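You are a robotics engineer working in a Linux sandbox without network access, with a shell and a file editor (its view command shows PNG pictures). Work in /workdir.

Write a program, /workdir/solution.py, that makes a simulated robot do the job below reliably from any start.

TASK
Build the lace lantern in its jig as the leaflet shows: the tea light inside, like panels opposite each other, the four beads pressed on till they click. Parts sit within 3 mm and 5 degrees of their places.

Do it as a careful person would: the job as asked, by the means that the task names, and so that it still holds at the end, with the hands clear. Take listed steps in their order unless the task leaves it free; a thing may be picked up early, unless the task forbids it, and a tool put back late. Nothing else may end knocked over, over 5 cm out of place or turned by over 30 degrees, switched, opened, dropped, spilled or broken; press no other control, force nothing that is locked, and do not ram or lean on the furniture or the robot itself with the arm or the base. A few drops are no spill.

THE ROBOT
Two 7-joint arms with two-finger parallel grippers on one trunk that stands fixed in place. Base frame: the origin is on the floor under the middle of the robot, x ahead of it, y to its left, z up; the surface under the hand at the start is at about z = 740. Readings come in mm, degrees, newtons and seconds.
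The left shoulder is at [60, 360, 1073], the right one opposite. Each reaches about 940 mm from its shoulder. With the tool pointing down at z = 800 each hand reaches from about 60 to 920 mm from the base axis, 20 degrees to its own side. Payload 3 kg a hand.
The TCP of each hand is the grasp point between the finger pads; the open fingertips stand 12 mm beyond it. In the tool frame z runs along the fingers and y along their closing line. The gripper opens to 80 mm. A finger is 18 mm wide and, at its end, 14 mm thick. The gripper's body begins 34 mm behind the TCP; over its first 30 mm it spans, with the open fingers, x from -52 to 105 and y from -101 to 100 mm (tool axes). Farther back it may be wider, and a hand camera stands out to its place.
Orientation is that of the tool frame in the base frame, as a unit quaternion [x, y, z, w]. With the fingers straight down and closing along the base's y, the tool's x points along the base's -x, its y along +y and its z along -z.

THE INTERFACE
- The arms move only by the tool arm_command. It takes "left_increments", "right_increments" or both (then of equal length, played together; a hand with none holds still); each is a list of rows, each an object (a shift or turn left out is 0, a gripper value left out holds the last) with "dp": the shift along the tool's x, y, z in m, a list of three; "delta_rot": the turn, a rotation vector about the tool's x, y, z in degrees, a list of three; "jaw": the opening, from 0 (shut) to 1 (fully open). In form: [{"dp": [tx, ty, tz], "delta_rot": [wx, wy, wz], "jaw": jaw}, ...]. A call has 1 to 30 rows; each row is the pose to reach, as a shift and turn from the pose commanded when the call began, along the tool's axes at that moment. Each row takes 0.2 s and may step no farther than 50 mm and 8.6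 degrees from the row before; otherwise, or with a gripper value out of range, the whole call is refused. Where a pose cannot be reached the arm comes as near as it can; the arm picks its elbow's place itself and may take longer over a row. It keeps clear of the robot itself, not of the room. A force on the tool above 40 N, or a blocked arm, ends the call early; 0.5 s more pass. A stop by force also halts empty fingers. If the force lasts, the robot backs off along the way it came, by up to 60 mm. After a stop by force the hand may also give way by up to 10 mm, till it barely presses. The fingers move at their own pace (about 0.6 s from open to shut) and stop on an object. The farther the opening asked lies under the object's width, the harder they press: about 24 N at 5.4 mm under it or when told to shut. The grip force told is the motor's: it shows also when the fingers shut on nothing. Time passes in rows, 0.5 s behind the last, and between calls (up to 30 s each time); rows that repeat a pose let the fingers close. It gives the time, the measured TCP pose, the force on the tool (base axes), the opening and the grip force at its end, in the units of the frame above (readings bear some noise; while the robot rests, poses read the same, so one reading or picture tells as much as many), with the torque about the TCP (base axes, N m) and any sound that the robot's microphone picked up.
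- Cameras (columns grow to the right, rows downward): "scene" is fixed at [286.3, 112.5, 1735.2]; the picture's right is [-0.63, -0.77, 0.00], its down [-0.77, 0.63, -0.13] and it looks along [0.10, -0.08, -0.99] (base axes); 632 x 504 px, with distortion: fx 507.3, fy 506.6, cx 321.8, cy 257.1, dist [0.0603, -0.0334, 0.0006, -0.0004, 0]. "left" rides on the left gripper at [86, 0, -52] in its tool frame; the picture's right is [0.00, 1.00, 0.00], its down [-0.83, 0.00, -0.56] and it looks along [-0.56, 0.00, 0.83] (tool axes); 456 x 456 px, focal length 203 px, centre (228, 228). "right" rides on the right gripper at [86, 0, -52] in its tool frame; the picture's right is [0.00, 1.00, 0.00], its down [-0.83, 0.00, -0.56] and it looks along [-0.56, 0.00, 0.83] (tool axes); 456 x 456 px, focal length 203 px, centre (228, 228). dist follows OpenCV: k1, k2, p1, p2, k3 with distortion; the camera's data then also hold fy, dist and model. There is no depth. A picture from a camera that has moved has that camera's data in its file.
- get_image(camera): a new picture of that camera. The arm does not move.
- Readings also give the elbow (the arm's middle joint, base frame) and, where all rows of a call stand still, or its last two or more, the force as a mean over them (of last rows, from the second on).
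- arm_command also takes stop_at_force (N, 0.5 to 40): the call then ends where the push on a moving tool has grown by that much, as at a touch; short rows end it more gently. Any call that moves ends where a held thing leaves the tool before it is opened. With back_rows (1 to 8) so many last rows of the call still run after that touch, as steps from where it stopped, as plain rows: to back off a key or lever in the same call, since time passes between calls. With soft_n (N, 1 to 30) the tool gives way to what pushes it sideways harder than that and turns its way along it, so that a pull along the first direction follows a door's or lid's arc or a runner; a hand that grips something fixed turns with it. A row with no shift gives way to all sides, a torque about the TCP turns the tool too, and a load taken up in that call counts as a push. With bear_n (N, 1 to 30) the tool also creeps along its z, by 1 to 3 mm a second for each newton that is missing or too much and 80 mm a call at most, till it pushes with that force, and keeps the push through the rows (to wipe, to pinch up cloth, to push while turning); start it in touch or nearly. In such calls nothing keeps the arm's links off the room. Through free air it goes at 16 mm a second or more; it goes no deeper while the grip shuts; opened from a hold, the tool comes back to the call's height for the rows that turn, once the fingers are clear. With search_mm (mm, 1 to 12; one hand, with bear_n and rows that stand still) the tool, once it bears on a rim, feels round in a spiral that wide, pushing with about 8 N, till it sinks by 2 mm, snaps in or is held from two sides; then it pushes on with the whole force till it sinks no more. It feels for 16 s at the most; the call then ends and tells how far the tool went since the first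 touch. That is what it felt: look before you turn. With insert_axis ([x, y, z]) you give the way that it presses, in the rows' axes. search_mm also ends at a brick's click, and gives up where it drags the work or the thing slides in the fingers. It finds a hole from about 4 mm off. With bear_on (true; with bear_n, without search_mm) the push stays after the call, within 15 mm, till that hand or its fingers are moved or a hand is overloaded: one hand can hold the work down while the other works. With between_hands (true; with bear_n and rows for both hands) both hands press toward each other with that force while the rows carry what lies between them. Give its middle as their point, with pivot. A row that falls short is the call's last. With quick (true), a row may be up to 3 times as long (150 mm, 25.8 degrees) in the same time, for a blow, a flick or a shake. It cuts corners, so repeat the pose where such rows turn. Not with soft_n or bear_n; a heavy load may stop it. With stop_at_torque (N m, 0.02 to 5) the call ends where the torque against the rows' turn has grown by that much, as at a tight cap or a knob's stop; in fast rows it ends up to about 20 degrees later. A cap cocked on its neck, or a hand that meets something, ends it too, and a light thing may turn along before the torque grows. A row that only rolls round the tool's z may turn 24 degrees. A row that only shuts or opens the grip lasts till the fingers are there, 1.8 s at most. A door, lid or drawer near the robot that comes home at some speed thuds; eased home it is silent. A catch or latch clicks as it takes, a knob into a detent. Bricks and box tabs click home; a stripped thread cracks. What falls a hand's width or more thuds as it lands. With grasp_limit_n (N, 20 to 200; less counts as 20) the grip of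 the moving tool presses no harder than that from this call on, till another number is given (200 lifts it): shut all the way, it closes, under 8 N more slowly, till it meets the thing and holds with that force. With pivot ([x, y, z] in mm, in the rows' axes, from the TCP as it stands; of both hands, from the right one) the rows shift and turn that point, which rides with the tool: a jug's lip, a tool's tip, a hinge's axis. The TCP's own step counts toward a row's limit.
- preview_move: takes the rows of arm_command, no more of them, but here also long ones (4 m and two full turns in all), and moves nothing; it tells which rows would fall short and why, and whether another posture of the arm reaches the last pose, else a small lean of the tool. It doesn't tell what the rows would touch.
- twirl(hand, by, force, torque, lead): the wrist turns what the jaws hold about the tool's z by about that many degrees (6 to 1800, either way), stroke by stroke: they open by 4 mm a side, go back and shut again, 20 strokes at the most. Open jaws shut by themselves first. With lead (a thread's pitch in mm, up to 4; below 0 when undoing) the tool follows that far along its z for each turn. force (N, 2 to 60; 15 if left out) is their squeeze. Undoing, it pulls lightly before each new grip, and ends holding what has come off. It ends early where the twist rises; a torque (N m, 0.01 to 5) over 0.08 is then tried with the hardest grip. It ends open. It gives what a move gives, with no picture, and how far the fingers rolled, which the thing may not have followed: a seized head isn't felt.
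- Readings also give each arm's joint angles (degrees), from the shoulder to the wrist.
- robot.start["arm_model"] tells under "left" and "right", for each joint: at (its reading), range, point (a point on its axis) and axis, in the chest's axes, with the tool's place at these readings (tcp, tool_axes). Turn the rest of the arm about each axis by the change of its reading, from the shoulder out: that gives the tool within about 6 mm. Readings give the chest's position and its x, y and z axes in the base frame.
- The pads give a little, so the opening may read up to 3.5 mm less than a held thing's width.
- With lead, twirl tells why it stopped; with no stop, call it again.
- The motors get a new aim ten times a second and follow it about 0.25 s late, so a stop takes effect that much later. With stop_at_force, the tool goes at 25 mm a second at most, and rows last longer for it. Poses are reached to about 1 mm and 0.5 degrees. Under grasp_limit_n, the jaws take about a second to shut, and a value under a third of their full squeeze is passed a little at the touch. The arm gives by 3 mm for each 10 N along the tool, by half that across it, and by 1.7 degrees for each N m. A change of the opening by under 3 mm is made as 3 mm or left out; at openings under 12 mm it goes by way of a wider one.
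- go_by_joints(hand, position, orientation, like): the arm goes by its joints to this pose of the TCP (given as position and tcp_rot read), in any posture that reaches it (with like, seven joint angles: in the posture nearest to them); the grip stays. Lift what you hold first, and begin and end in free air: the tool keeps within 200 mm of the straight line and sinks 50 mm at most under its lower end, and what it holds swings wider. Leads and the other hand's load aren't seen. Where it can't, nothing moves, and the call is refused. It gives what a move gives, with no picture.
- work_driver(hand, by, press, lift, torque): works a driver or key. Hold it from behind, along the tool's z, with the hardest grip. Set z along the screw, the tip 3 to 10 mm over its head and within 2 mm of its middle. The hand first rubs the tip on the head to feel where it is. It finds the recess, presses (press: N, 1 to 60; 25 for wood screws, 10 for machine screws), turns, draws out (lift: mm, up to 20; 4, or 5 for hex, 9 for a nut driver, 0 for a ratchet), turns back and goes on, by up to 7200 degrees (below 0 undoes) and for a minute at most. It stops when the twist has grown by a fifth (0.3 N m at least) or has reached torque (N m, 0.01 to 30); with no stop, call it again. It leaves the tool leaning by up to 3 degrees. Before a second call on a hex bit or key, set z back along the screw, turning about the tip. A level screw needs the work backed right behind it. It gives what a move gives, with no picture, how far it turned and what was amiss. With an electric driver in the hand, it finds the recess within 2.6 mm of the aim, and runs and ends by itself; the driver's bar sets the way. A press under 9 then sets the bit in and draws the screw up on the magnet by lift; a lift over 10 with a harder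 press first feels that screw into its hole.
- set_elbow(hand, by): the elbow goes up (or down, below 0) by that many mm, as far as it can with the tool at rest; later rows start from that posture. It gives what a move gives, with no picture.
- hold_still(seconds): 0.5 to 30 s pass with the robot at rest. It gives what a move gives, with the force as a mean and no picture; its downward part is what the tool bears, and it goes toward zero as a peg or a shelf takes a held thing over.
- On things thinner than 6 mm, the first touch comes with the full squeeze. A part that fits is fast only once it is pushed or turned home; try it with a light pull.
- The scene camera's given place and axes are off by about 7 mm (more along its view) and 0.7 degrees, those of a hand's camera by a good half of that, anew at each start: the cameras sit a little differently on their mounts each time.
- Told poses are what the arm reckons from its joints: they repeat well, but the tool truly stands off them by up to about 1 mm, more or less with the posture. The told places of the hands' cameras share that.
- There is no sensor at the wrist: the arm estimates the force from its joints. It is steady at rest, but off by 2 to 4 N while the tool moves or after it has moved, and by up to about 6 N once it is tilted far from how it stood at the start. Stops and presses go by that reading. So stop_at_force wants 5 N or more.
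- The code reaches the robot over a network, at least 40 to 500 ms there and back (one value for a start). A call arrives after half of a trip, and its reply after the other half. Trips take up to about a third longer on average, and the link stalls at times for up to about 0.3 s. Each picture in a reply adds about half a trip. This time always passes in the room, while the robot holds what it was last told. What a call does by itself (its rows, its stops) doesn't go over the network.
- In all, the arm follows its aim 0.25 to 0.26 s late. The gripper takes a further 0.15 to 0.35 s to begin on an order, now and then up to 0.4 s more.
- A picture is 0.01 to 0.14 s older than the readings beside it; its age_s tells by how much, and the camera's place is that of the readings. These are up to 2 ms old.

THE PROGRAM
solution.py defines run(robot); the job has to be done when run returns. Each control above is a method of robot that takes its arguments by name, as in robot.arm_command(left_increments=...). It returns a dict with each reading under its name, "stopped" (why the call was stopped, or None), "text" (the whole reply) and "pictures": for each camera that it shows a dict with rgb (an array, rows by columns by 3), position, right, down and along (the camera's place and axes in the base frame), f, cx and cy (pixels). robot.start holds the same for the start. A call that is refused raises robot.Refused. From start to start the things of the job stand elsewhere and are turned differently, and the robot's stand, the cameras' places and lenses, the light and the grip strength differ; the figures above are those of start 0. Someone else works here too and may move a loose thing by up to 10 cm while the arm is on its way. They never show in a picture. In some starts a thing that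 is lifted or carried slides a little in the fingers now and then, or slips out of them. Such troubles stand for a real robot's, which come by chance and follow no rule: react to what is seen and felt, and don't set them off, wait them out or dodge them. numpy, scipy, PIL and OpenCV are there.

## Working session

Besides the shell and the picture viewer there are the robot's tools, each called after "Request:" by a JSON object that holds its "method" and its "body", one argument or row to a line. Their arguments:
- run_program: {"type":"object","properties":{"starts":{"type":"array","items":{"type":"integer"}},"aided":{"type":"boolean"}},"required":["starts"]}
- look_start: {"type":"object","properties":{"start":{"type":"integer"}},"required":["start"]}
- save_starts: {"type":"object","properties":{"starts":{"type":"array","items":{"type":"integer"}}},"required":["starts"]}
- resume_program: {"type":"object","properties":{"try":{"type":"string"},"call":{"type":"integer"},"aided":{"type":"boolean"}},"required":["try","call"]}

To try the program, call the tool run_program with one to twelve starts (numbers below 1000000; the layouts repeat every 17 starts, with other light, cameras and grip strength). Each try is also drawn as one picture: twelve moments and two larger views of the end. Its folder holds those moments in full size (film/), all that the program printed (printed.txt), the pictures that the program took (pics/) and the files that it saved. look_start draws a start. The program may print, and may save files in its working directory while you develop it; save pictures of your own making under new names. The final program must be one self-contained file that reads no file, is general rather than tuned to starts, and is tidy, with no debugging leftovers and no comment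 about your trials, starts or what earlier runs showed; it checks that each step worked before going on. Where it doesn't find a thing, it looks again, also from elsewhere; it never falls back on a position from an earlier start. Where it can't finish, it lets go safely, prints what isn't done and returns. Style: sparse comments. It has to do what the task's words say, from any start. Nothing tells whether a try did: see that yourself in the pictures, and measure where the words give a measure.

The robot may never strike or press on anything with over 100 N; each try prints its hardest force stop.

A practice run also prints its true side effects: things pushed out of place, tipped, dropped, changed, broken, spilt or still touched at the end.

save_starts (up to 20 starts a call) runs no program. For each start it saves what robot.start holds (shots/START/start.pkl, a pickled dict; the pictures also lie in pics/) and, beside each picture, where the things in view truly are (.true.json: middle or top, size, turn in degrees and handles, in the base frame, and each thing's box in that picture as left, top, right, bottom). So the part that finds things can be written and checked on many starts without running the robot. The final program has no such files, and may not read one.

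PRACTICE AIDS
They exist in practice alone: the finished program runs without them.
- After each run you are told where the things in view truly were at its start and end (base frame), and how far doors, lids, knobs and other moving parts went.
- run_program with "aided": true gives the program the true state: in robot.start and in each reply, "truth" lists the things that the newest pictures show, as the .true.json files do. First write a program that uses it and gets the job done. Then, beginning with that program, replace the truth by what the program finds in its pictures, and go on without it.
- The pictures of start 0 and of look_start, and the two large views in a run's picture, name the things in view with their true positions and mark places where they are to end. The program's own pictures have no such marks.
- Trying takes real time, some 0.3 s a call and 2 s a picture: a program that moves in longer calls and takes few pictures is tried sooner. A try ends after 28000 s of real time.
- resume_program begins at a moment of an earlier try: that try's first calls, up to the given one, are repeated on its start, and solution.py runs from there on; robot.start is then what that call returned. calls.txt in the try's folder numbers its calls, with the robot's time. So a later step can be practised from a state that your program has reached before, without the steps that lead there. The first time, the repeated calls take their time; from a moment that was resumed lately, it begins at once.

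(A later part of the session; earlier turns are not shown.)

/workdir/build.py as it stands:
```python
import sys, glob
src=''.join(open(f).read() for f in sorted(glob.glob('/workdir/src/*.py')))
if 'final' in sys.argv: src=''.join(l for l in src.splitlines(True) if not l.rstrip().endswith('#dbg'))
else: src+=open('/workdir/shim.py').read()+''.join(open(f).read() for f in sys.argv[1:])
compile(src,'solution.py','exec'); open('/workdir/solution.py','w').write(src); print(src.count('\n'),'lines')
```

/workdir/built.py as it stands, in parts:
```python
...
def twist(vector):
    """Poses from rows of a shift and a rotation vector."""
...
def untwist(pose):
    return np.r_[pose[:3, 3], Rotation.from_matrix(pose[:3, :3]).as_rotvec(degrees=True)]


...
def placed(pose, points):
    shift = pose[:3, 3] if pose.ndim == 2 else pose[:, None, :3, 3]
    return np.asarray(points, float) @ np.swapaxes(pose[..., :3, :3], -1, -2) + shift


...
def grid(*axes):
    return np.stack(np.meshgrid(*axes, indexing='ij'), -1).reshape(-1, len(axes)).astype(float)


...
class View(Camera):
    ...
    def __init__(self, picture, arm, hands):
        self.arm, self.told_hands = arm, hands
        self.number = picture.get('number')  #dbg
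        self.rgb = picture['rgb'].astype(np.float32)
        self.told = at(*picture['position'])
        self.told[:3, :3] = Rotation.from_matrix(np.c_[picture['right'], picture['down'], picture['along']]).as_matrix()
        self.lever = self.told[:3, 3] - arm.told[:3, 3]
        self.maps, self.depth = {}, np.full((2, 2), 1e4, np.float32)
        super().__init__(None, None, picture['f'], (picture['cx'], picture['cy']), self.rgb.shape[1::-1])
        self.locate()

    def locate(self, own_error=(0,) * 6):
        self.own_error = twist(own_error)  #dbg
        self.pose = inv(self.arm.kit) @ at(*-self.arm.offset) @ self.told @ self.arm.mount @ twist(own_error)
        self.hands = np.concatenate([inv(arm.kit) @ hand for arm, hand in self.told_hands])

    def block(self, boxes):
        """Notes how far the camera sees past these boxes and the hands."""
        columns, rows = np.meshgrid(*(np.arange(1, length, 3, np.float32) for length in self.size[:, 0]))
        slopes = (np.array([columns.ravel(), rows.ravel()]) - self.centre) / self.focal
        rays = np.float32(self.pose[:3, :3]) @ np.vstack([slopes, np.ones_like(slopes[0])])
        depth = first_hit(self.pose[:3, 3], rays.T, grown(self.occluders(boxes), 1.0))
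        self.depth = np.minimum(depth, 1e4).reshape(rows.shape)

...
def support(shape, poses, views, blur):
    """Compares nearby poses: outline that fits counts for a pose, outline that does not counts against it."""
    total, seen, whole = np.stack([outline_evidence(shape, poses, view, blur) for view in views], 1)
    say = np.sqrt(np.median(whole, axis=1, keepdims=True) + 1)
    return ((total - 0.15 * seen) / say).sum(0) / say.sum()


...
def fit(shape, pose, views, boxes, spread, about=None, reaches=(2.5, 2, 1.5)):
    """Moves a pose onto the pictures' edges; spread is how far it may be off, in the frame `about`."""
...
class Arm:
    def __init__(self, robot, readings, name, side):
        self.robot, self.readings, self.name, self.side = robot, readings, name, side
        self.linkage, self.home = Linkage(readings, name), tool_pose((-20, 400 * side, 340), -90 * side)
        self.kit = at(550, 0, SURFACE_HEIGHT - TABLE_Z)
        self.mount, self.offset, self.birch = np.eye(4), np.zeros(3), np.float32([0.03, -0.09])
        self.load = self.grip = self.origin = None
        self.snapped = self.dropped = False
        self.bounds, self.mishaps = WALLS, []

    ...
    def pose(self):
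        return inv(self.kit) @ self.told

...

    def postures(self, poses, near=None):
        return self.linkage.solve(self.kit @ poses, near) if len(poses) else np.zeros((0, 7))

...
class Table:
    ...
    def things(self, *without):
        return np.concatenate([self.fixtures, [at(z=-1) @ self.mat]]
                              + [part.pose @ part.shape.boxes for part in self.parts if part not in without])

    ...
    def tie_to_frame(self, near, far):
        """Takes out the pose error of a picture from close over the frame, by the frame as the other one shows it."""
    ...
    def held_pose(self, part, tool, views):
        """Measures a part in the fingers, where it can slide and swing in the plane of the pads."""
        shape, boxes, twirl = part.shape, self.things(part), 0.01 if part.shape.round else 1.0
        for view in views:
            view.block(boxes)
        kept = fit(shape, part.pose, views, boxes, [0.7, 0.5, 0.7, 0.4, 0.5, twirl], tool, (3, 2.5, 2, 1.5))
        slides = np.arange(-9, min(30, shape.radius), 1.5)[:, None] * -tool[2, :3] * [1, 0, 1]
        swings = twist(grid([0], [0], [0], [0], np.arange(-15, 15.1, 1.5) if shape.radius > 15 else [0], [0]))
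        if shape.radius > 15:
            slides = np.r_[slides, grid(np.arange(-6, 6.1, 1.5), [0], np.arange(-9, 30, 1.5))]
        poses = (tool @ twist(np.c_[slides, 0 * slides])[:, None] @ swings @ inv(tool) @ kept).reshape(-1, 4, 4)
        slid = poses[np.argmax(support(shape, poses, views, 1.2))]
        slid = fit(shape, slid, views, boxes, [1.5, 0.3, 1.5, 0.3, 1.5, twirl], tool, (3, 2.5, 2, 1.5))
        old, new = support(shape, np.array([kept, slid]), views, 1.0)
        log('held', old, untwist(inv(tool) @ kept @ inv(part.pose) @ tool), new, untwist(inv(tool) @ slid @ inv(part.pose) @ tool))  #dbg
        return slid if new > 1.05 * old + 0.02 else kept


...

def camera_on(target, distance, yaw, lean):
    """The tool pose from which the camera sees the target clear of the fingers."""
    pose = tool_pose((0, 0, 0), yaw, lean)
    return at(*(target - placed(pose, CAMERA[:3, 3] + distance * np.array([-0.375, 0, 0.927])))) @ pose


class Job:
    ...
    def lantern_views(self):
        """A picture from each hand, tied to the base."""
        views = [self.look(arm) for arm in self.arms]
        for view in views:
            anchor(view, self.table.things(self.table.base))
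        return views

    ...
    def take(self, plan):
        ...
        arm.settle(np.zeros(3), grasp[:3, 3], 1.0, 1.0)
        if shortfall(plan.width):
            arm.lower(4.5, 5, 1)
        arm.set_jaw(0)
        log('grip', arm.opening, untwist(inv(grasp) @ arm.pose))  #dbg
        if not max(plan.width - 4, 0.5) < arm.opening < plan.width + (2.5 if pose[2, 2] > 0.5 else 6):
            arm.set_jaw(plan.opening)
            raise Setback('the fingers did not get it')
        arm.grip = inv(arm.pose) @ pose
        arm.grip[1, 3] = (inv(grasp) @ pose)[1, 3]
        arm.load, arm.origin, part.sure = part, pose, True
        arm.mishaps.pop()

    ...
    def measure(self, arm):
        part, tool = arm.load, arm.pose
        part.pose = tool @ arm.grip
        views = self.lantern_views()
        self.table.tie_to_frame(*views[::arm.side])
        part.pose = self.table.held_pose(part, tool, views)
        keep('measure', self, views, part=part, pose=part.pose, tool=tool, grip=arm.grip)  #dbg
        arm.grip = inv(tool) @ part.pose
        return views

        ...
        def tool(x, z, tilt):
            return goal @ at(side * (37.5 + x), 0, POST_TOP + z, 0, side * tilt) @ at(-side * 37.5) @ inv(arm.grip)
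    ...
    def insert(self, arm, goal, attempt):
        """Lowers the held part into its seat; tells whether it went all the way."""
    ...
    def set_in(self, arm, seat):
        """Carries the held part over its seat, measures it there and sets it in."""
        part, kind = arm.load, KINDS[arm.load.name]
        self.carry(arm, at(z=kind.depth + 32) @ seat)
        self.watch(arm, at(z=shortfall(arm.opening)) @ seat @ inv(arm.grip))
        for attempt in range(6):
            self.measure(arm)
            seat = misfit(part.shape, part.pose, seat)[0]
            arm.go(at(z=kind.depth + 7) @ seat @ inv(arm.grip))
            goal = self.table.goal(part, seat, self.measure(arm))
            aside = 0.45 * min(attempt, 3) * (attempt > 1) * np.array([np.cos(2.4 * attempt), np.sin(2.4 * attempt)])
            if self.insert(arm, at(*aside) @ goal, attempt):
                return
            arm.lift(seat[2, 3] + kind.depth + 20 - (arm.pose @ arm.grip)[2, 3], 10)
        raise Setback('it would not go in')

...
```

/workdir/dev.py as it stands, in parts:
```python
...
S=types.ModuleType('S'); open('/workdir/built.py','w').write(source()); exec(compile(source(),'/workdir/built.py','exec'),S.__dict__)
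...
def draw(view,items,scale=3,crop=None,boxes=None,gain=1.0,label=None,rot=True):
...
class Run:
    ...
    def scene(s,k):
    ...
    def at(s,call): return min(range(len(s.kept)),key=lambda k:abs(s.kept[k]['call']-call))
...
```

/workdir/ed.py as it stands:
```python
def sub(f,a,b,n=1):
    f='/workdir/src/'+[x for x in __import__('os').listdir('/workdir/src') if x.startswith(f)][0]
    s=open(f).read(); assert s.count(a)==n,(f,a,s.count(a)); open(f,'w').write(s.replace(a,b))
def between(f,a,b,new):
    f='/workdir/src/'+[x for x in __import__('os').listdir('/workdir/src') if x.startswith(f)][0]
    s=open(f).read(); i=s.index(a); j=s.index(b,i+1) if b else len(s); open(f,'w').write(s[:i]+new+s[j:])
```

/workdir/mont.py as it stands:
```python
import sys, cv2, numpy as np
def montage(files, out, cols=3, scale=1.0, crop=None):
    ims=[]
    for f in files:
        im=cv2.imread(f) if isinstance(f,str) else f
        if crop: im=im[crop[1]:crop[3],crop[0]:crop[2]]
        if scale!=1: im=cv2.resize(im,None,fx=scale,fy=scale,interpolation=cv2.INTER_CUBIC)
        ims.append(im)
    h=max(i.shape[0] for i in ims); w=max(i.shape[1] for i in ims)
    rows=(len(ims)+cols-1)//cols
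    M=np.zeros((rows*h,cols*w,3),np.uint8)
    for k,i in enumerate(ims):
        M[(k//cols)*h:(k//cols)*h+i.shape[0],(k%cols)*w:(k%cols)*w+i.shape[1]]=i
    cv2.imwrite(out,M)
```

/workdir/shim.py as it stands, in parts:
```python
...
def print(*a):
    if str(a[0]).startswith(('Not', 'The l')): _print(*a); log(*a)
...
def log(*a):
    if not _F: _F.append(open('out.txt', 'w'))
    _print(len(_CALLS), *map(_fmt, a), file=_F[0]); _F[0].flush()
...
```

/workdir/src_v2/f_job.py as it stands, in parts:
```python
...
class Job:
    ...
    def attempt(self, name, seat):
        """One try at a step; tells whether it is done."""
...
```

View /workdir/v/a.png

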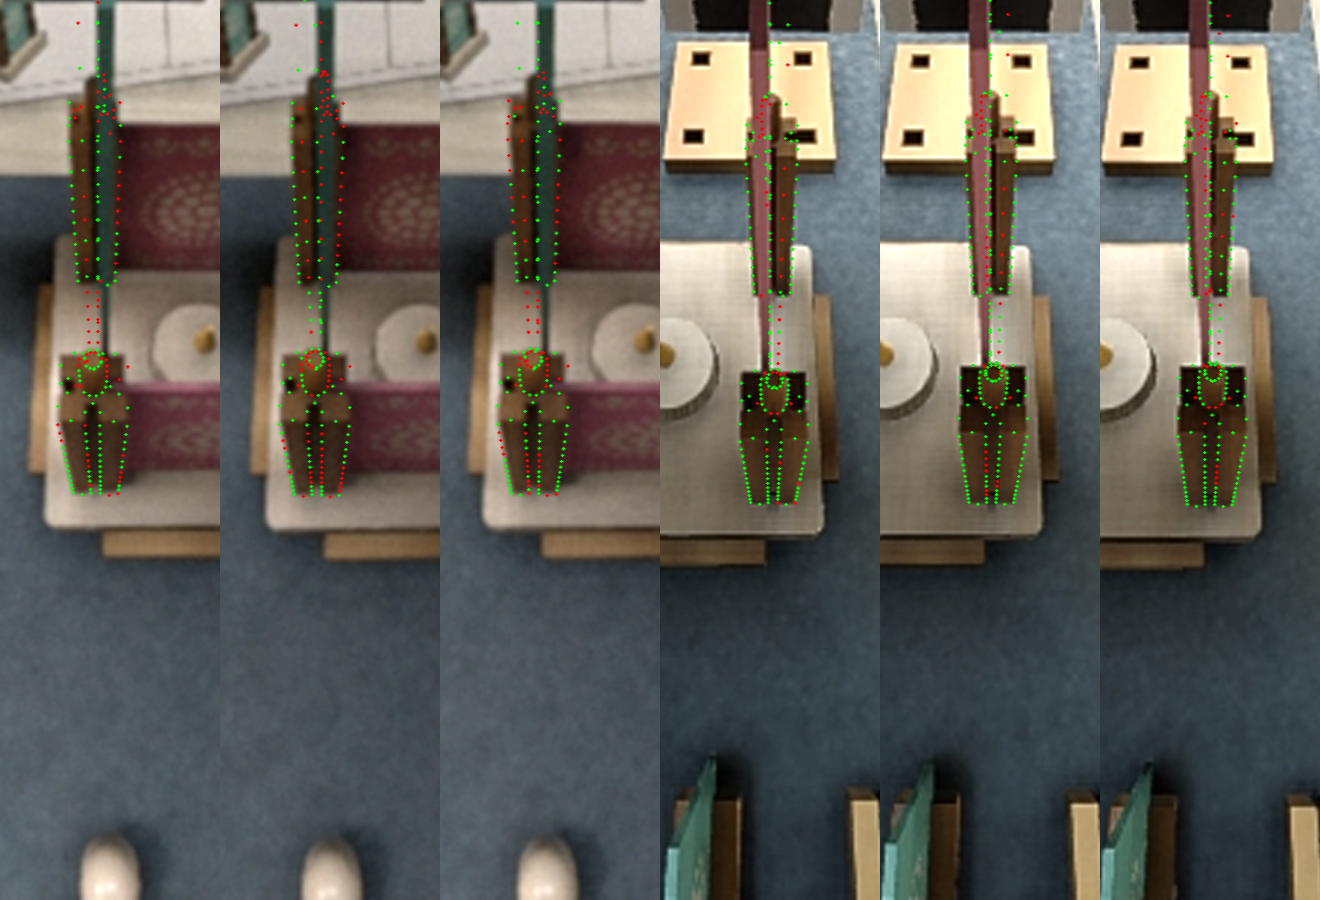

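```bash
cd /workdir; cat > t53.py <<'EOF'
from dev import *
from numpy.linalg import inv,norm
import re
ims=[]
for d in sorted(glob.glob('runs/031_*')+glob.glob('runs/028_*')):
    try: r=Run(d[5:])
    except Exception: continue
    L=open(d+'/out.txt').read(); bad=[int(a) for a in re.findall(r'(\d+) no start',L)]; row=[]
    ks=[k for k,e in enumerate(r.kept) if e['tag']=='measure' and 'panel' in e['name']]
    for k in ks[1::2]:
        e=r.kept[k]; P=S.placed(inv(e['tool'])@e['pose'],[[0,0,86],[-37,0,0],[37,0,0]]); P[1:]=P[1:][np.argsort(P[1:,0])]
        row.append(('X' if any(0<b-e['call']<7 for b in bad) else '')+'%.1f/%.1f/%.1f'%tuple(P[:,1]))
    print(d[-7:],' '.join(row))
EOF
python3 t53.py
```

```text
start34 0.1/0.1/-0.1 0.1/0.1/-0.0 -0.2/-0.2/-0.4 0.0/0.2/0.0
start38 0.5/0.9/0.7 0.2/0.3/0.4 -0.2/0.2/0.0 0.2/0.4/0.4
start40 -0.1/-0.2/-0.0 0.2/0.1/0.1 -0.4/-0.4/-0.3 -0.2/-0.2/-0.1
start44 -0.8/-0.7/-0.7 -0.6/-0.2/-0.5 -0.1/0.1/-0.0 0.1/0.3/0.1
start46 -0.6/-0.7/-0.6 -0.4/-0.2/-0.2 0.2/0.2/0.4 -0.7/-0.6/-0.4
start49 -0.2/0.3/0.0 -0.3/-0.3/-0.3 0.9/1.0/1.0 -0.6/-0.3/-0.4
start52 -0.4/-0.0/-0.4 -0.5/-0.0/-0.4 X1.1/2.1/1.9 X1.0/1.0/1.1 X1.3/2.3/1.9 1.3/2.4/2.2 -0.2/0.1/-0.2
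start53 X-1.1/-1.0/-1.1 X-1.5/-1.5/-1.5 X-1.1/-1.2/-1.2 -1.1/-1.2/-1.1 0.7/0.6/0.6 0.7/0.5/0.5 -0.9/0.9/1.0
start54 0.8/1.2/1.2 0.4/0.7/0.6 0.0/0.2/0.0 0.1/0.5/0.0
start56 X-0.5/-0.1/-0.4 -0.2/0.2/-0.0 -0.7/-0.5/-0.7 0.5/-1.0/-1.1 0.8/-0.7/-0.9
start58 -0.2/-0.5/-0.2 -0.1/-0.1/0.1 -0.4/-0.2/-0.0 -0.1/0.2/0.1
start59 -0.7/-0.8/-0.5 -0.0/-0.7/0.9 0.3/-0.1/0.2 -0.5/-0.4/-0.3
start60 
start62 -0.6/-0.4/-0.5 0.4/-1.8/-1.1 0.8/-1.4/-1.0 -0.7/-0.4/-0.5
```

```bash
cd /workdir; cat > t54.py <<'EOF'
from dev import *
from numpy.linalg import inv,norm
import re
def squared(grip,shape):
    n=grip[1,:3]; k=np.argmax(abs(n)); want=np.eye(3)[k]*np.sign(n[k])
    fix=np.cross(grip[:3,:3]@want,[0,1,0]); g=S.twist(np.r_[0,0,0,np.degrees(fix)])@grip
    g[1,3]-=S.placed(g,shape.middle)[1]; return g
for d in sorted(glob.glob('runs/031_*')+glob.glob('runs/028_*')):
    try: r=Run(d[5:])
    except Exception: continue
    L=open(d+'/out.txt').read(); bad=[int(a) for a in re.findall(r'(\d+) no start',L)]; row=[]
    ks=[k for k,e in enumerate(r.kept) if e['tag']=='measure' and 'panel' in e['name']]
    for k in ks[1::2]:
        e,job,views,part=r.scene(k); tool=e['tool']; own=min(views,key=lambda v:norm(v.pose[:3,3]-tool[:3,3]))
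        anch=own.pose; own.locate(); sh=S.placed(inv(tool)@anch@inv(own.pose)@tool,[0,0,80])[1]
        boxes=job.table.things(part); own.block(boxes); pose=tool@squared(inv(tool)@e['pose'],part.shape)
        G=S.grid([0],np.arange(-2,2.1,.2),[0],np.arange(-1,1.1,.25),[0],[0]); poses=tool@S.twist(G)@inv(tool)@pose
        b=poses[np.argmax(S.support(part.shape,poses,[own],.5))]
        f=S.fit(part.shape,pose,[own],boxes,[.5,.5,.5,.4,.3,1],tool,(1.5,1.5,1.2))
        P=S.placed(inv(tool)@b,[[0,0,86],[0,0,0]])[:,1]; Q=S.placed(inv(tool)@f,[[0,0,86],[0,0,0]])[:,1]
        row.append(('X' if any(0<b-e['call']<7 for b in bad) else '')+'%.1f/%.1f|%.1f/%.1f(%.1f)'%(*P,*Q,sh))
    print(d[-2:],' '.join(row[:6]))
EOF
python3 t54.py
```

```text
34 0.0/0.8|0.3/0.3(-0.3) 0.2/1.0|0.4/0.4(-0.3) 0.0/0.8|0.2/0.2(-0.5) 0.0/0.8|0.2/0.3(-0.2)
38 -0.6/0.5|-0.2/0.1(0.7) -0.6/0.2|-0.3/-0.2(0.6) -0.6/0.5|-0.3/-0.0(0.1) -0.4/0.4|-0.3/-0.2(0.5)
40 -0.2/-0.2|-0.1/-0.1(0.1) 0.0/-0.0|-0.0/-0.2(0.3) -0.0/0.0|-0.1/-0.0(-0.3) -0.0/0.0|0.0/0.0(-0.2)
44 -0.6/-0.2|-0.4/-0.3(-0.3) -0.4/0.4|-0.3/-0.3(-0.3) -0.2/0.6|-0.0/0.1(-0.1) -0.2/0.6|0.0/0.1(0.1)
46 -0.6/-0.2|-0.4/-0.5(-0.2) -0.0/0.0|0.0/0.0(-0.4) -0.4/-0.0|-0.4/-0.3(0.6) 0.0/0.4|-0.1/-0.0(-0.7)
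49 0.0/0.4|0.1/0.2(-0.4) 0.2/0.2|0.2/-0.0(-0.5) -0.0/0.0|-0.0/-0.0(1.0) -0.2/0.2|-0.2/-0.0(-0.4)
52 -0.6/-0.2|-0.4/-0.3(0.1) -0.6/-0.2|-0.4/-0.2(-0.1) X-0.2/0.2|-0.1/0.0(-0.7) X-0.4/-0.0|-0.2/0.0(-0.6) X-0.0/0.4|-0.0/0.2(-0.7) -0.2/0.2|-0.1/0.2(-0.6)
53 X0.6/0.6|0.7/0.8(0.1) X0.4/0.8|0.4/0.3(0.1) X0.6/1.0|0.6/0.5(0.3) 0.8/0.8|0.8/0.8(0.1) 0.4/0.8|0.4/0.3(0.3) 0.2/0.2|0.3/0.1(0.4)
54 0.2/0.2|0.2/0.5(0.6) -0.0/-0.4|-0.1/0.1(0.6) 0.6/0.2|0.3/0.4(-0.4) -0.2/-0.2|-0.1/0.0(0.1)
56 X-1.4/-0.6|-0.5/-0.8(0.5) -0.6/0.5|-0.3/-0.1(0.2) -1.2/-0.1|-0.6/-0.8(0.3) -1.0/0.5|-0.7/-0.4(-0.6) -1.0/0.5|-0.6/-0.4(-0.3)
58 -0.0/-1.5|-0.2/-0.3(-0.0) 0.2/-0.9|-0.0/0.1(-0.1) 0.4/0.4|0.3/0.6(-0.7) 0.4/-0.7|0.1/0.3(-0.2)
59 -0.4/0.3|-0.3/-0.3(-0.5) -1.3/0.2|-0.3/-0.3(-0.2) -0.4/-0.4|-0.3/-0.5(0.6) 0.0/0.8|0.1/0.2(-0.6)
60 
62 -0.4/-0.4|-0.3/-0.2(-0.3) -0.6/-0.6|-0.7/-0.9(-0.5) -0.4/-0.4|-0.2/-0.1(-0.6) -0.4/-0.0|-0.5/-0.6(-0.3)
```

```bash
cd /workdir; python3 - <<'EOF'
from ed import *
sub('b_',"""        self.locate()

    def locate""","""        self.locate()
        self.reckoned = self.pose

    def locate""")
sub('d_',"self.load = self.grip = self.origin = None","self.load = self.grip = self.pinch = self.origin = None")
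sub('d_',"    def postures(self, poses, near=None):",'''    def squared(self, grip):
        """The load's pose in the tool frame as the pads allow it: it can only slide and swing in their plane."""
        return twist(untwist(grip @ inv(self.pinch)) * [1, 0, 1, 0, 1, 0]) @ self.pinch

    def postures(self, poses, near=None):''')
sub('f_',"""        arm.grip = inv(arm.pose) @ pose
        arm.grip[1, 3] = (inv(grasp) @ pose)[1, 3]
""","""        arm.pinch = inv(grasp) @ pose
        arm.grip = arm.squared(inv(arm.pose) @ pose)
""")
sub('f_',"""        part.pose = tool @ arm.grip
        views = self.lantern_views()
        self.table.tie_to_frame(*views[::arm.side])
        part.pose = self.table.held_pose(part, tool, views)
""","""        part.pose = tool @ arm.grip
        near, far = views = self.lantern_views()[::arm.side]
        self.table.tie_to_frame(near, far)
        part.pose = tool @ at(y=(near.pose - near.reckoned)[:3, 3] @ tool[:3, 1]) @ arm.squared(arm.grip)
        part.pose = self.table.held_pose(part, tool, views)
""")
sub('e_','''        """Measures a part in the fingers, where it can slide and swing in the plane of the pads."""
''','''        """Measures a part in the fingers."""
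        reaches = (1.5, 1.5, 1.2) if 'panel' in part.name else (3, 2.5, 2, 1.5)
''')
sub('e_',"tool, (3, 2.5, 2, 1.5))","tool, reaches)",2)
sub('f_',"""        for attempt in range(6):
            self.measure(arm)""","""        for attempt, aside in enumerate(PROBES):
            self.measure(arm)""")
sub('f_',"""            aside = 0.45 * min(attempt, 3) * (attempt > 1) * np.array([np.cos(2.4 * attempt), np.sin(2.4 * attempt)])
            if self.insert(arm, at(*aside) @ goal, attempt):""","""            if self.insert(arm, goal @ at(*aside), attempt):""")
sub('f_',"""

def camera_on(""","""# How far beside the measured seat a part is offered, attempt by attempt.
PROBES = ((0, 0), (0, 0), (0, 1), (0, -1), (1.5, 0), (-1.5, 0), (0, 1.8), (0, -1.8))


def camera_on(""")
EOF
cat > t55.py <<'EOF'
from dev import *
from numpy.linalg import inv,norm
import re
exec(open('t54.py').read().split('for d in')[0].split('import re')[1])
for d in sorted(glob.glob('runs/031_*')+glob.glob('runs/028_start4*')):
    try: r=Run(d[5:])
    except Exception: continue
    L=open(d+'/out.txt').read(); bad=[int(a) for a in re.findall(r'(\d+) no start',L)]; row=[]
    ks=[k for k,e in enumerate(r.kept) if e['tag']=='measure' and 'panel' in e['name']]
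    for k1,k2 in zip(ks[::2],ks[1::2]):
        grip=r.kept[k1]['grip']
        for k in (k1,k2):
            e,job,views,part=r.scene(k); tool=e['tool']; own=min(views,key=lambda v:norm(v.pose[:3,3]-tool[:3,3]))
            sh=(own.pose-own.reckoned)[:3,3]@tool[:3,1]; part.pose=tool@S.at(y=sh)@squared(grip,part.shape)
            grip=inv(tool)@job.table.held_pose(part,tool,views)
        P=S.placed(grip,[[0,0,86],[-37,0,0],[37,0,0]])[:,1]-sh; D=S.untwist(inv(tool)@e['pose']@inv(grip))
        row.append(('X' if any(0<b-e['call']<7 for b in bad) else '')+'%.1f/%.1f/%.1f(%.1f)'%(*P,norm((S.placed(grip,[0,0,0])-(inv(tool)@e['pose'])[:3,3])[[0,2]])))
    print(d[-2:],' '.join(row[:6]))
EOF
python3 t55.py
```

```text
40 -0.2/-0.1/-0.3(0.1) -0.0/-0.1/-0.1(1.9) -0.0/0.1/-0.0(0.0) 0.0/0.1/0.1(0.0)
44 -0.4/-0.4/-0.3(0.2) -0.3/-0.2/0.1(0.4) -0.0/0.0/0.2(0.1) 0.0/-0.0/0.2(0.0)
46 -0.5/-0.4/-0.5(0.1) 0.0/0.1/-0.0(1.4) -0.4/-0.3/-0.4(0.1) -0.1/0.2/0.0(0.3)
49 0.2/0.4/0.5(0.1) 0.2/0.2/0.2(0.1) -0.0/0.0/0.1(0.1) -0.2/-0.0/-0.1(0.0)
52 -0.4/-0.5/-0.1(0.1) -0.4/-0.3/0.1(2.8) X-0.2/-0.1/0.1(0.5) X-0.3/-0.1/0.1(0.4) X0.0/0.2/0.3(0.5) -0.1/0.2/0.2(0.5)
53 X0.7/0.6/0.5(2.5) X0.4/0.3/0.2(2.6) X0.6/0.5/0.3(2.8) 0.2/0.7/-0.1(2.0) 0.4/0.3/0.3(0.0) 0.3/0.2/0.1(0.0)
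54 0.2/0.5/0.6(0.1) -0.1/0.0/0.0(0.3) 0.3/0.4/0.5(0.1) -0.1/-0.1/0.2(0.1)
56 X-0.3/-0.5/-1.1(0.3) -0.3/-0.1/0.1(0.2) -0.5/-0.5/-1.1(0.3) -0.7/-0.6/-0.3(0.1) -0.6/-0.5/-0.3(0.1)
58 -0.2/-0.1/-0.5(0.1) -0.0/0.1/0.0(0.0) 0.3/0.6/0.5(0.0) 0.1/0.2/0.3(0.0)
59 -0.3/-0.1/-0.4(0.1) -0.4/-0.1/-0.4(4.3) -0.3/-0.4/-0.7(0.0) 0.1/0.3/0.2(0.0)
60 
62 -0.3/-0.3/-0.1(0.5) -0.6/-0.6/-0.5(0.7) -0.2/-0.2/0.0(0.1) -0.4/-0.3/-0.2(0.1)
```

```bash
cd /workdir; cat > t56.py <<'EOF'
from dev import *
from numpy.linalg import inv,norm
exec(open('t54.py').read().split('for d in')[0].split('import re')[1])
ims=[]
for run,j in (('031_start59',1),('031_start52',1),('031_start53',0),('028_start40',1)):
    r=Run(run); ks=[k for k,e in enumerate(r.kept) if e['tag']=='measure' and 'panel' in e['name']][2*j:2*j+2]
    grip=r.kept[ks[0]]['grip']
    for k in ks:
        e,job,views,part=r.scene(k); tool=e['tool']; own,far=sorted(views,key=lambda v:norm(v.pose[:3,3]-tool[:3,3]))
        sh=(own.pose-own.reckoned)[:3,3]@tool[:3,1]; part.pose=tool@S.at(y=sh)@squared(grip,part.shape)
        S.log=lambda *a:print(run[-2:],e['call'],*[np.round(x,2) for x in a[1:]]); pose=job.table.held_pose(part,tool,views); grip=inv(tool)@pose
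    print(' old',S.untwist(e['pose']),'new',S.untwist(pose))
    for P in (e['pose'],pose): ims.append(draw(far,[(part.shape,P)],3.5,340,job.table.things(part),1.4))
montage(ims,'v/a.png',4)
EOF
python3 t56.py
```

```text
59 270 0.42 [-0.04 -0.42 -0.24 -0.09 -0.06  0.07] 0.43 [ 0.02 -0.44 -0.39 -0.11 -0.17  0.09]
59 273 0.39 [-0.09 -0.42  0.08 -0.11 -0.17  0.17] 0.39 [-0.21 -0.46 -0.16 -0.12 -0.78  0.27]
 old [-41.64   0.52 105.47  -0.01  -0.01  89.95] new [-41.01  -0.96 109.51  -3.55   3.46  90.97]
52 297 0.43 [ 0.17 -0.09 -0.52 -0.14 -0.14 -0.18] 0.48 [ 2.43 -0.09 -1.3  -0.15 -3.41 -0.18]
52 300 0.46 [-0.07 -0.41  0.45 -0.19  0.01 -0.34] 0.46 [-0.1  -0.47  0.79 -0.21  0.24 -0.27]
 old [-41.95  -0.28 105.61  -0.05  -0.18  89.98] new [-42.     2.47 105.89   2.29  -2.5   89.98]
53 264 0.37 [-0.3   0.52  0.03 -0.04 -0.03  0.58] 0.38 [ 0.95  0.86 -0.02  0.   -0.55  0.07]
53 267 0.38 [ 0.58  0.72 -0.06  0.12  0.12  0.09] 0.39 [ 0.41  0.76 -0.6   0.1   0.8   0.06]
 old [ 41.65   0.93 104.88  -0.29   0.37  90.25] new [ 40.02  -1.54 104.33  -0.59   0.39  90.07]
40 325 0.49 [ 0.38 -0.21  0.2  -0.02 -0.07 -0.02] 0.52 [ 1.   -0.23  0.25  0.01 -0.22  0.04]
40 328 0.46 [ 0.19 -0.01 -0.    0.05  0.05 -0.04] 0.48 [ 4.58 -0.02  1.18  0.14 -3.78  0.07]
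 old [-41.5    1.64 103.73   2.89  -3.16  89.99] new [-41.58   0.   104.74  -0.13  -0.07  90.11]
```

View /workdir/v/a.png

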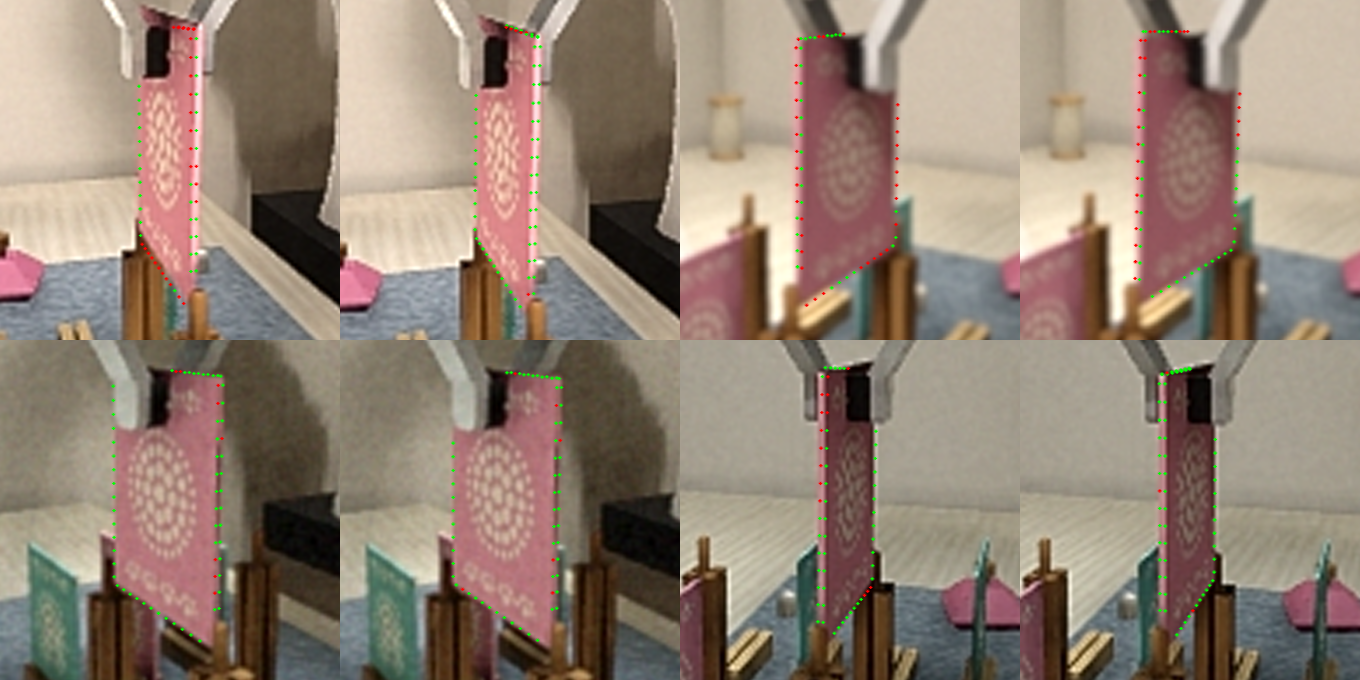

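```bash
cd /workdir; cat > t57.py <<'EOF'
import re,glob,collections,numpy as np
res=collections.defaultdict(list)
for f in sorted(glob.glob('/workdir/runs/02[89]_*/out.txt')+glob.glob('/workdir/runs/03*/out.txt')):
    cur=None
    for l in open(f):
        w=l.split()
        if len(w)>2 and w[1]=='==': cur=w[2] if w[2] not in('pink','teal') else 'panel'
        m=re.match(r'(\d+) held (\S+) \[([^\]]*)\] (\S+) \[([^\]]*)\]',l)
        if m:
            o,n=float(m[2]),float(m[4]); b=np.array(m[5].split(),float)
            if n>1.05*o+.02 and (abs(b[[0,2]]).max()>2 or abs(b[4])>2): res[cur].append('%s/%s %.2f>%.2f x%.0f z%.0f r%.0f'%(f.split('/')[3].replace('_start','.')[1:],m[1],o,n,b[0],b[2],b[4]))
for k,v in res.items(): print(k,len(v),'; '.join(v))
EOF
python3 t57.py
```

```text
panel 17 28.40/328 0.42>0.48 x4 z1 r-4; 28.46/252 0.37>0.41 x5 z1 r-2; 29.5/248 0.35>0.40 x2 z1 r-2; 30.12/221 0.26>0.36 x-8 z-1 r-7; 30.12/225 0.16>0.31 x-5 z-2 r-12; 30.12/234 0.06>0.18 x-2 z-10 r-16; 30.12/238 0.20>0.24 x-0 z11 r-11; 30.12/358 0.18>0.32 x-3 z11 r-9; 30.12/361 0.31>0.35 x-2 z-1 r2; 30.12/455 0.40>0.53 x-0 z-1 r5; 30.12/843 0.33>0.55 x-0 z2 r-3; 30.14/258 0.28>0.35 x3 z0 r-0; 30.16/454 0.21>0.47 x-11 z-0 r-0; 30.3/223 0.30>0.38 x0 z13 r-2; 30.9/284 0.39>0.44 x-2 z2 r-0; 31.59/270 0.25>0.30 x5 z4 r-5; 31.62/242 0.40>0.45 x5 z1 r-3
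post 3 28.44/184 0.31>0.43 x-1 z19 r-0; 29.3/136 0.30>0.43 x-1 z12 r-0; 31.52/239 0.34>0.38 x1 z2 r-1
roof 1 29.9/510 0.23>0.31 x-3 z2 r6
bead 1 31.53/535 -0.08>0.08 x-0 z4 r-0
```

```bash
cd /workdir; python3 - <<'EOF'
from ed import *
between('e_',"        slid = poses[np.argmax(support(shape, poses, views, 1.2))]","        log('held'",'''
        def merits(poses, blur):
            """A part slides down more readily than sideways."""
            return support(shape, poses, views, blur) - 0.015 * norm((poses @ inv(kept) @ tool - tool)[:, :2, 3], axis=1)
        slid = fit(shape, poses[np.argmax(merits(poses, 1.2))], views, boxes, [1.5, 0.3, 1.5, 0.3, 1.5, twirl], tool, reaches)
        old, new = merits(np.array([kept, slid]), 1.0)
''')
EOF
python3 t55.py | head -8; python3 build.py
```

```text
40 -0.2/-0.1/-0.3(0.1) -0.0/-0.1/-0.1(1.9) -0.0/0.1/-0.0(0.0) 0.0/0.1/0.1(0.0)
44 -0.4/-0.4/-0.3(0.2) -0.3/-0.3/-0.2(2.4) -0.0/0.0/0.2(0.1) 0.0/-0.0/0.2(0.0)
46 -0.5/-0.4/-0.5(0.1) 0.0/0.1/-0.0(1.4) -0.4/-0.3/-0.4(0.1) -0.1/0.2/0.0(0.3)
49 0.2/0.4/0.5(0.1) 0.2/0.2/0.2(0.1) -0.0/0.0/0.1(0.1) -0.2/-0.0/-0.1(0.0)
52 -0.4/-0.4/-0.0(0.7) -0.4/-0.4/0.1(0.1) X-0.2/-0.1/0.1(0.5) X-0.3/-0.1/0.1(0.4) X0.0/0.2/0.3(0.5) -0.1/0.2/0.2(0.5)
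53 X0.7/0.6/0.5(2.5) X0.4/0.3/0.2(2.6) X0.6/0.5/0.3(2.8) 0.2/0.7/-0.1(2.0) 0.4/0.3/0.3(0.0) 0.3/0.2/0.1(0.0)
54 0.2/0.5/0.6(0.1) -0.1/0.0/0.0(0.3) 0.3/0.4/0.5(0.1) -0.1/-0.1/0.2(0.1)
56 X-0.3/-0.5/-1.1(0.3) -0.3/-0.2/-0.0(0.8) -0.5/-0.5/-1.1(0.3) -0.7/-0.6/-0.3(0.1) -0.6/-0.5/-0.3(0.1)
1967 lines
```

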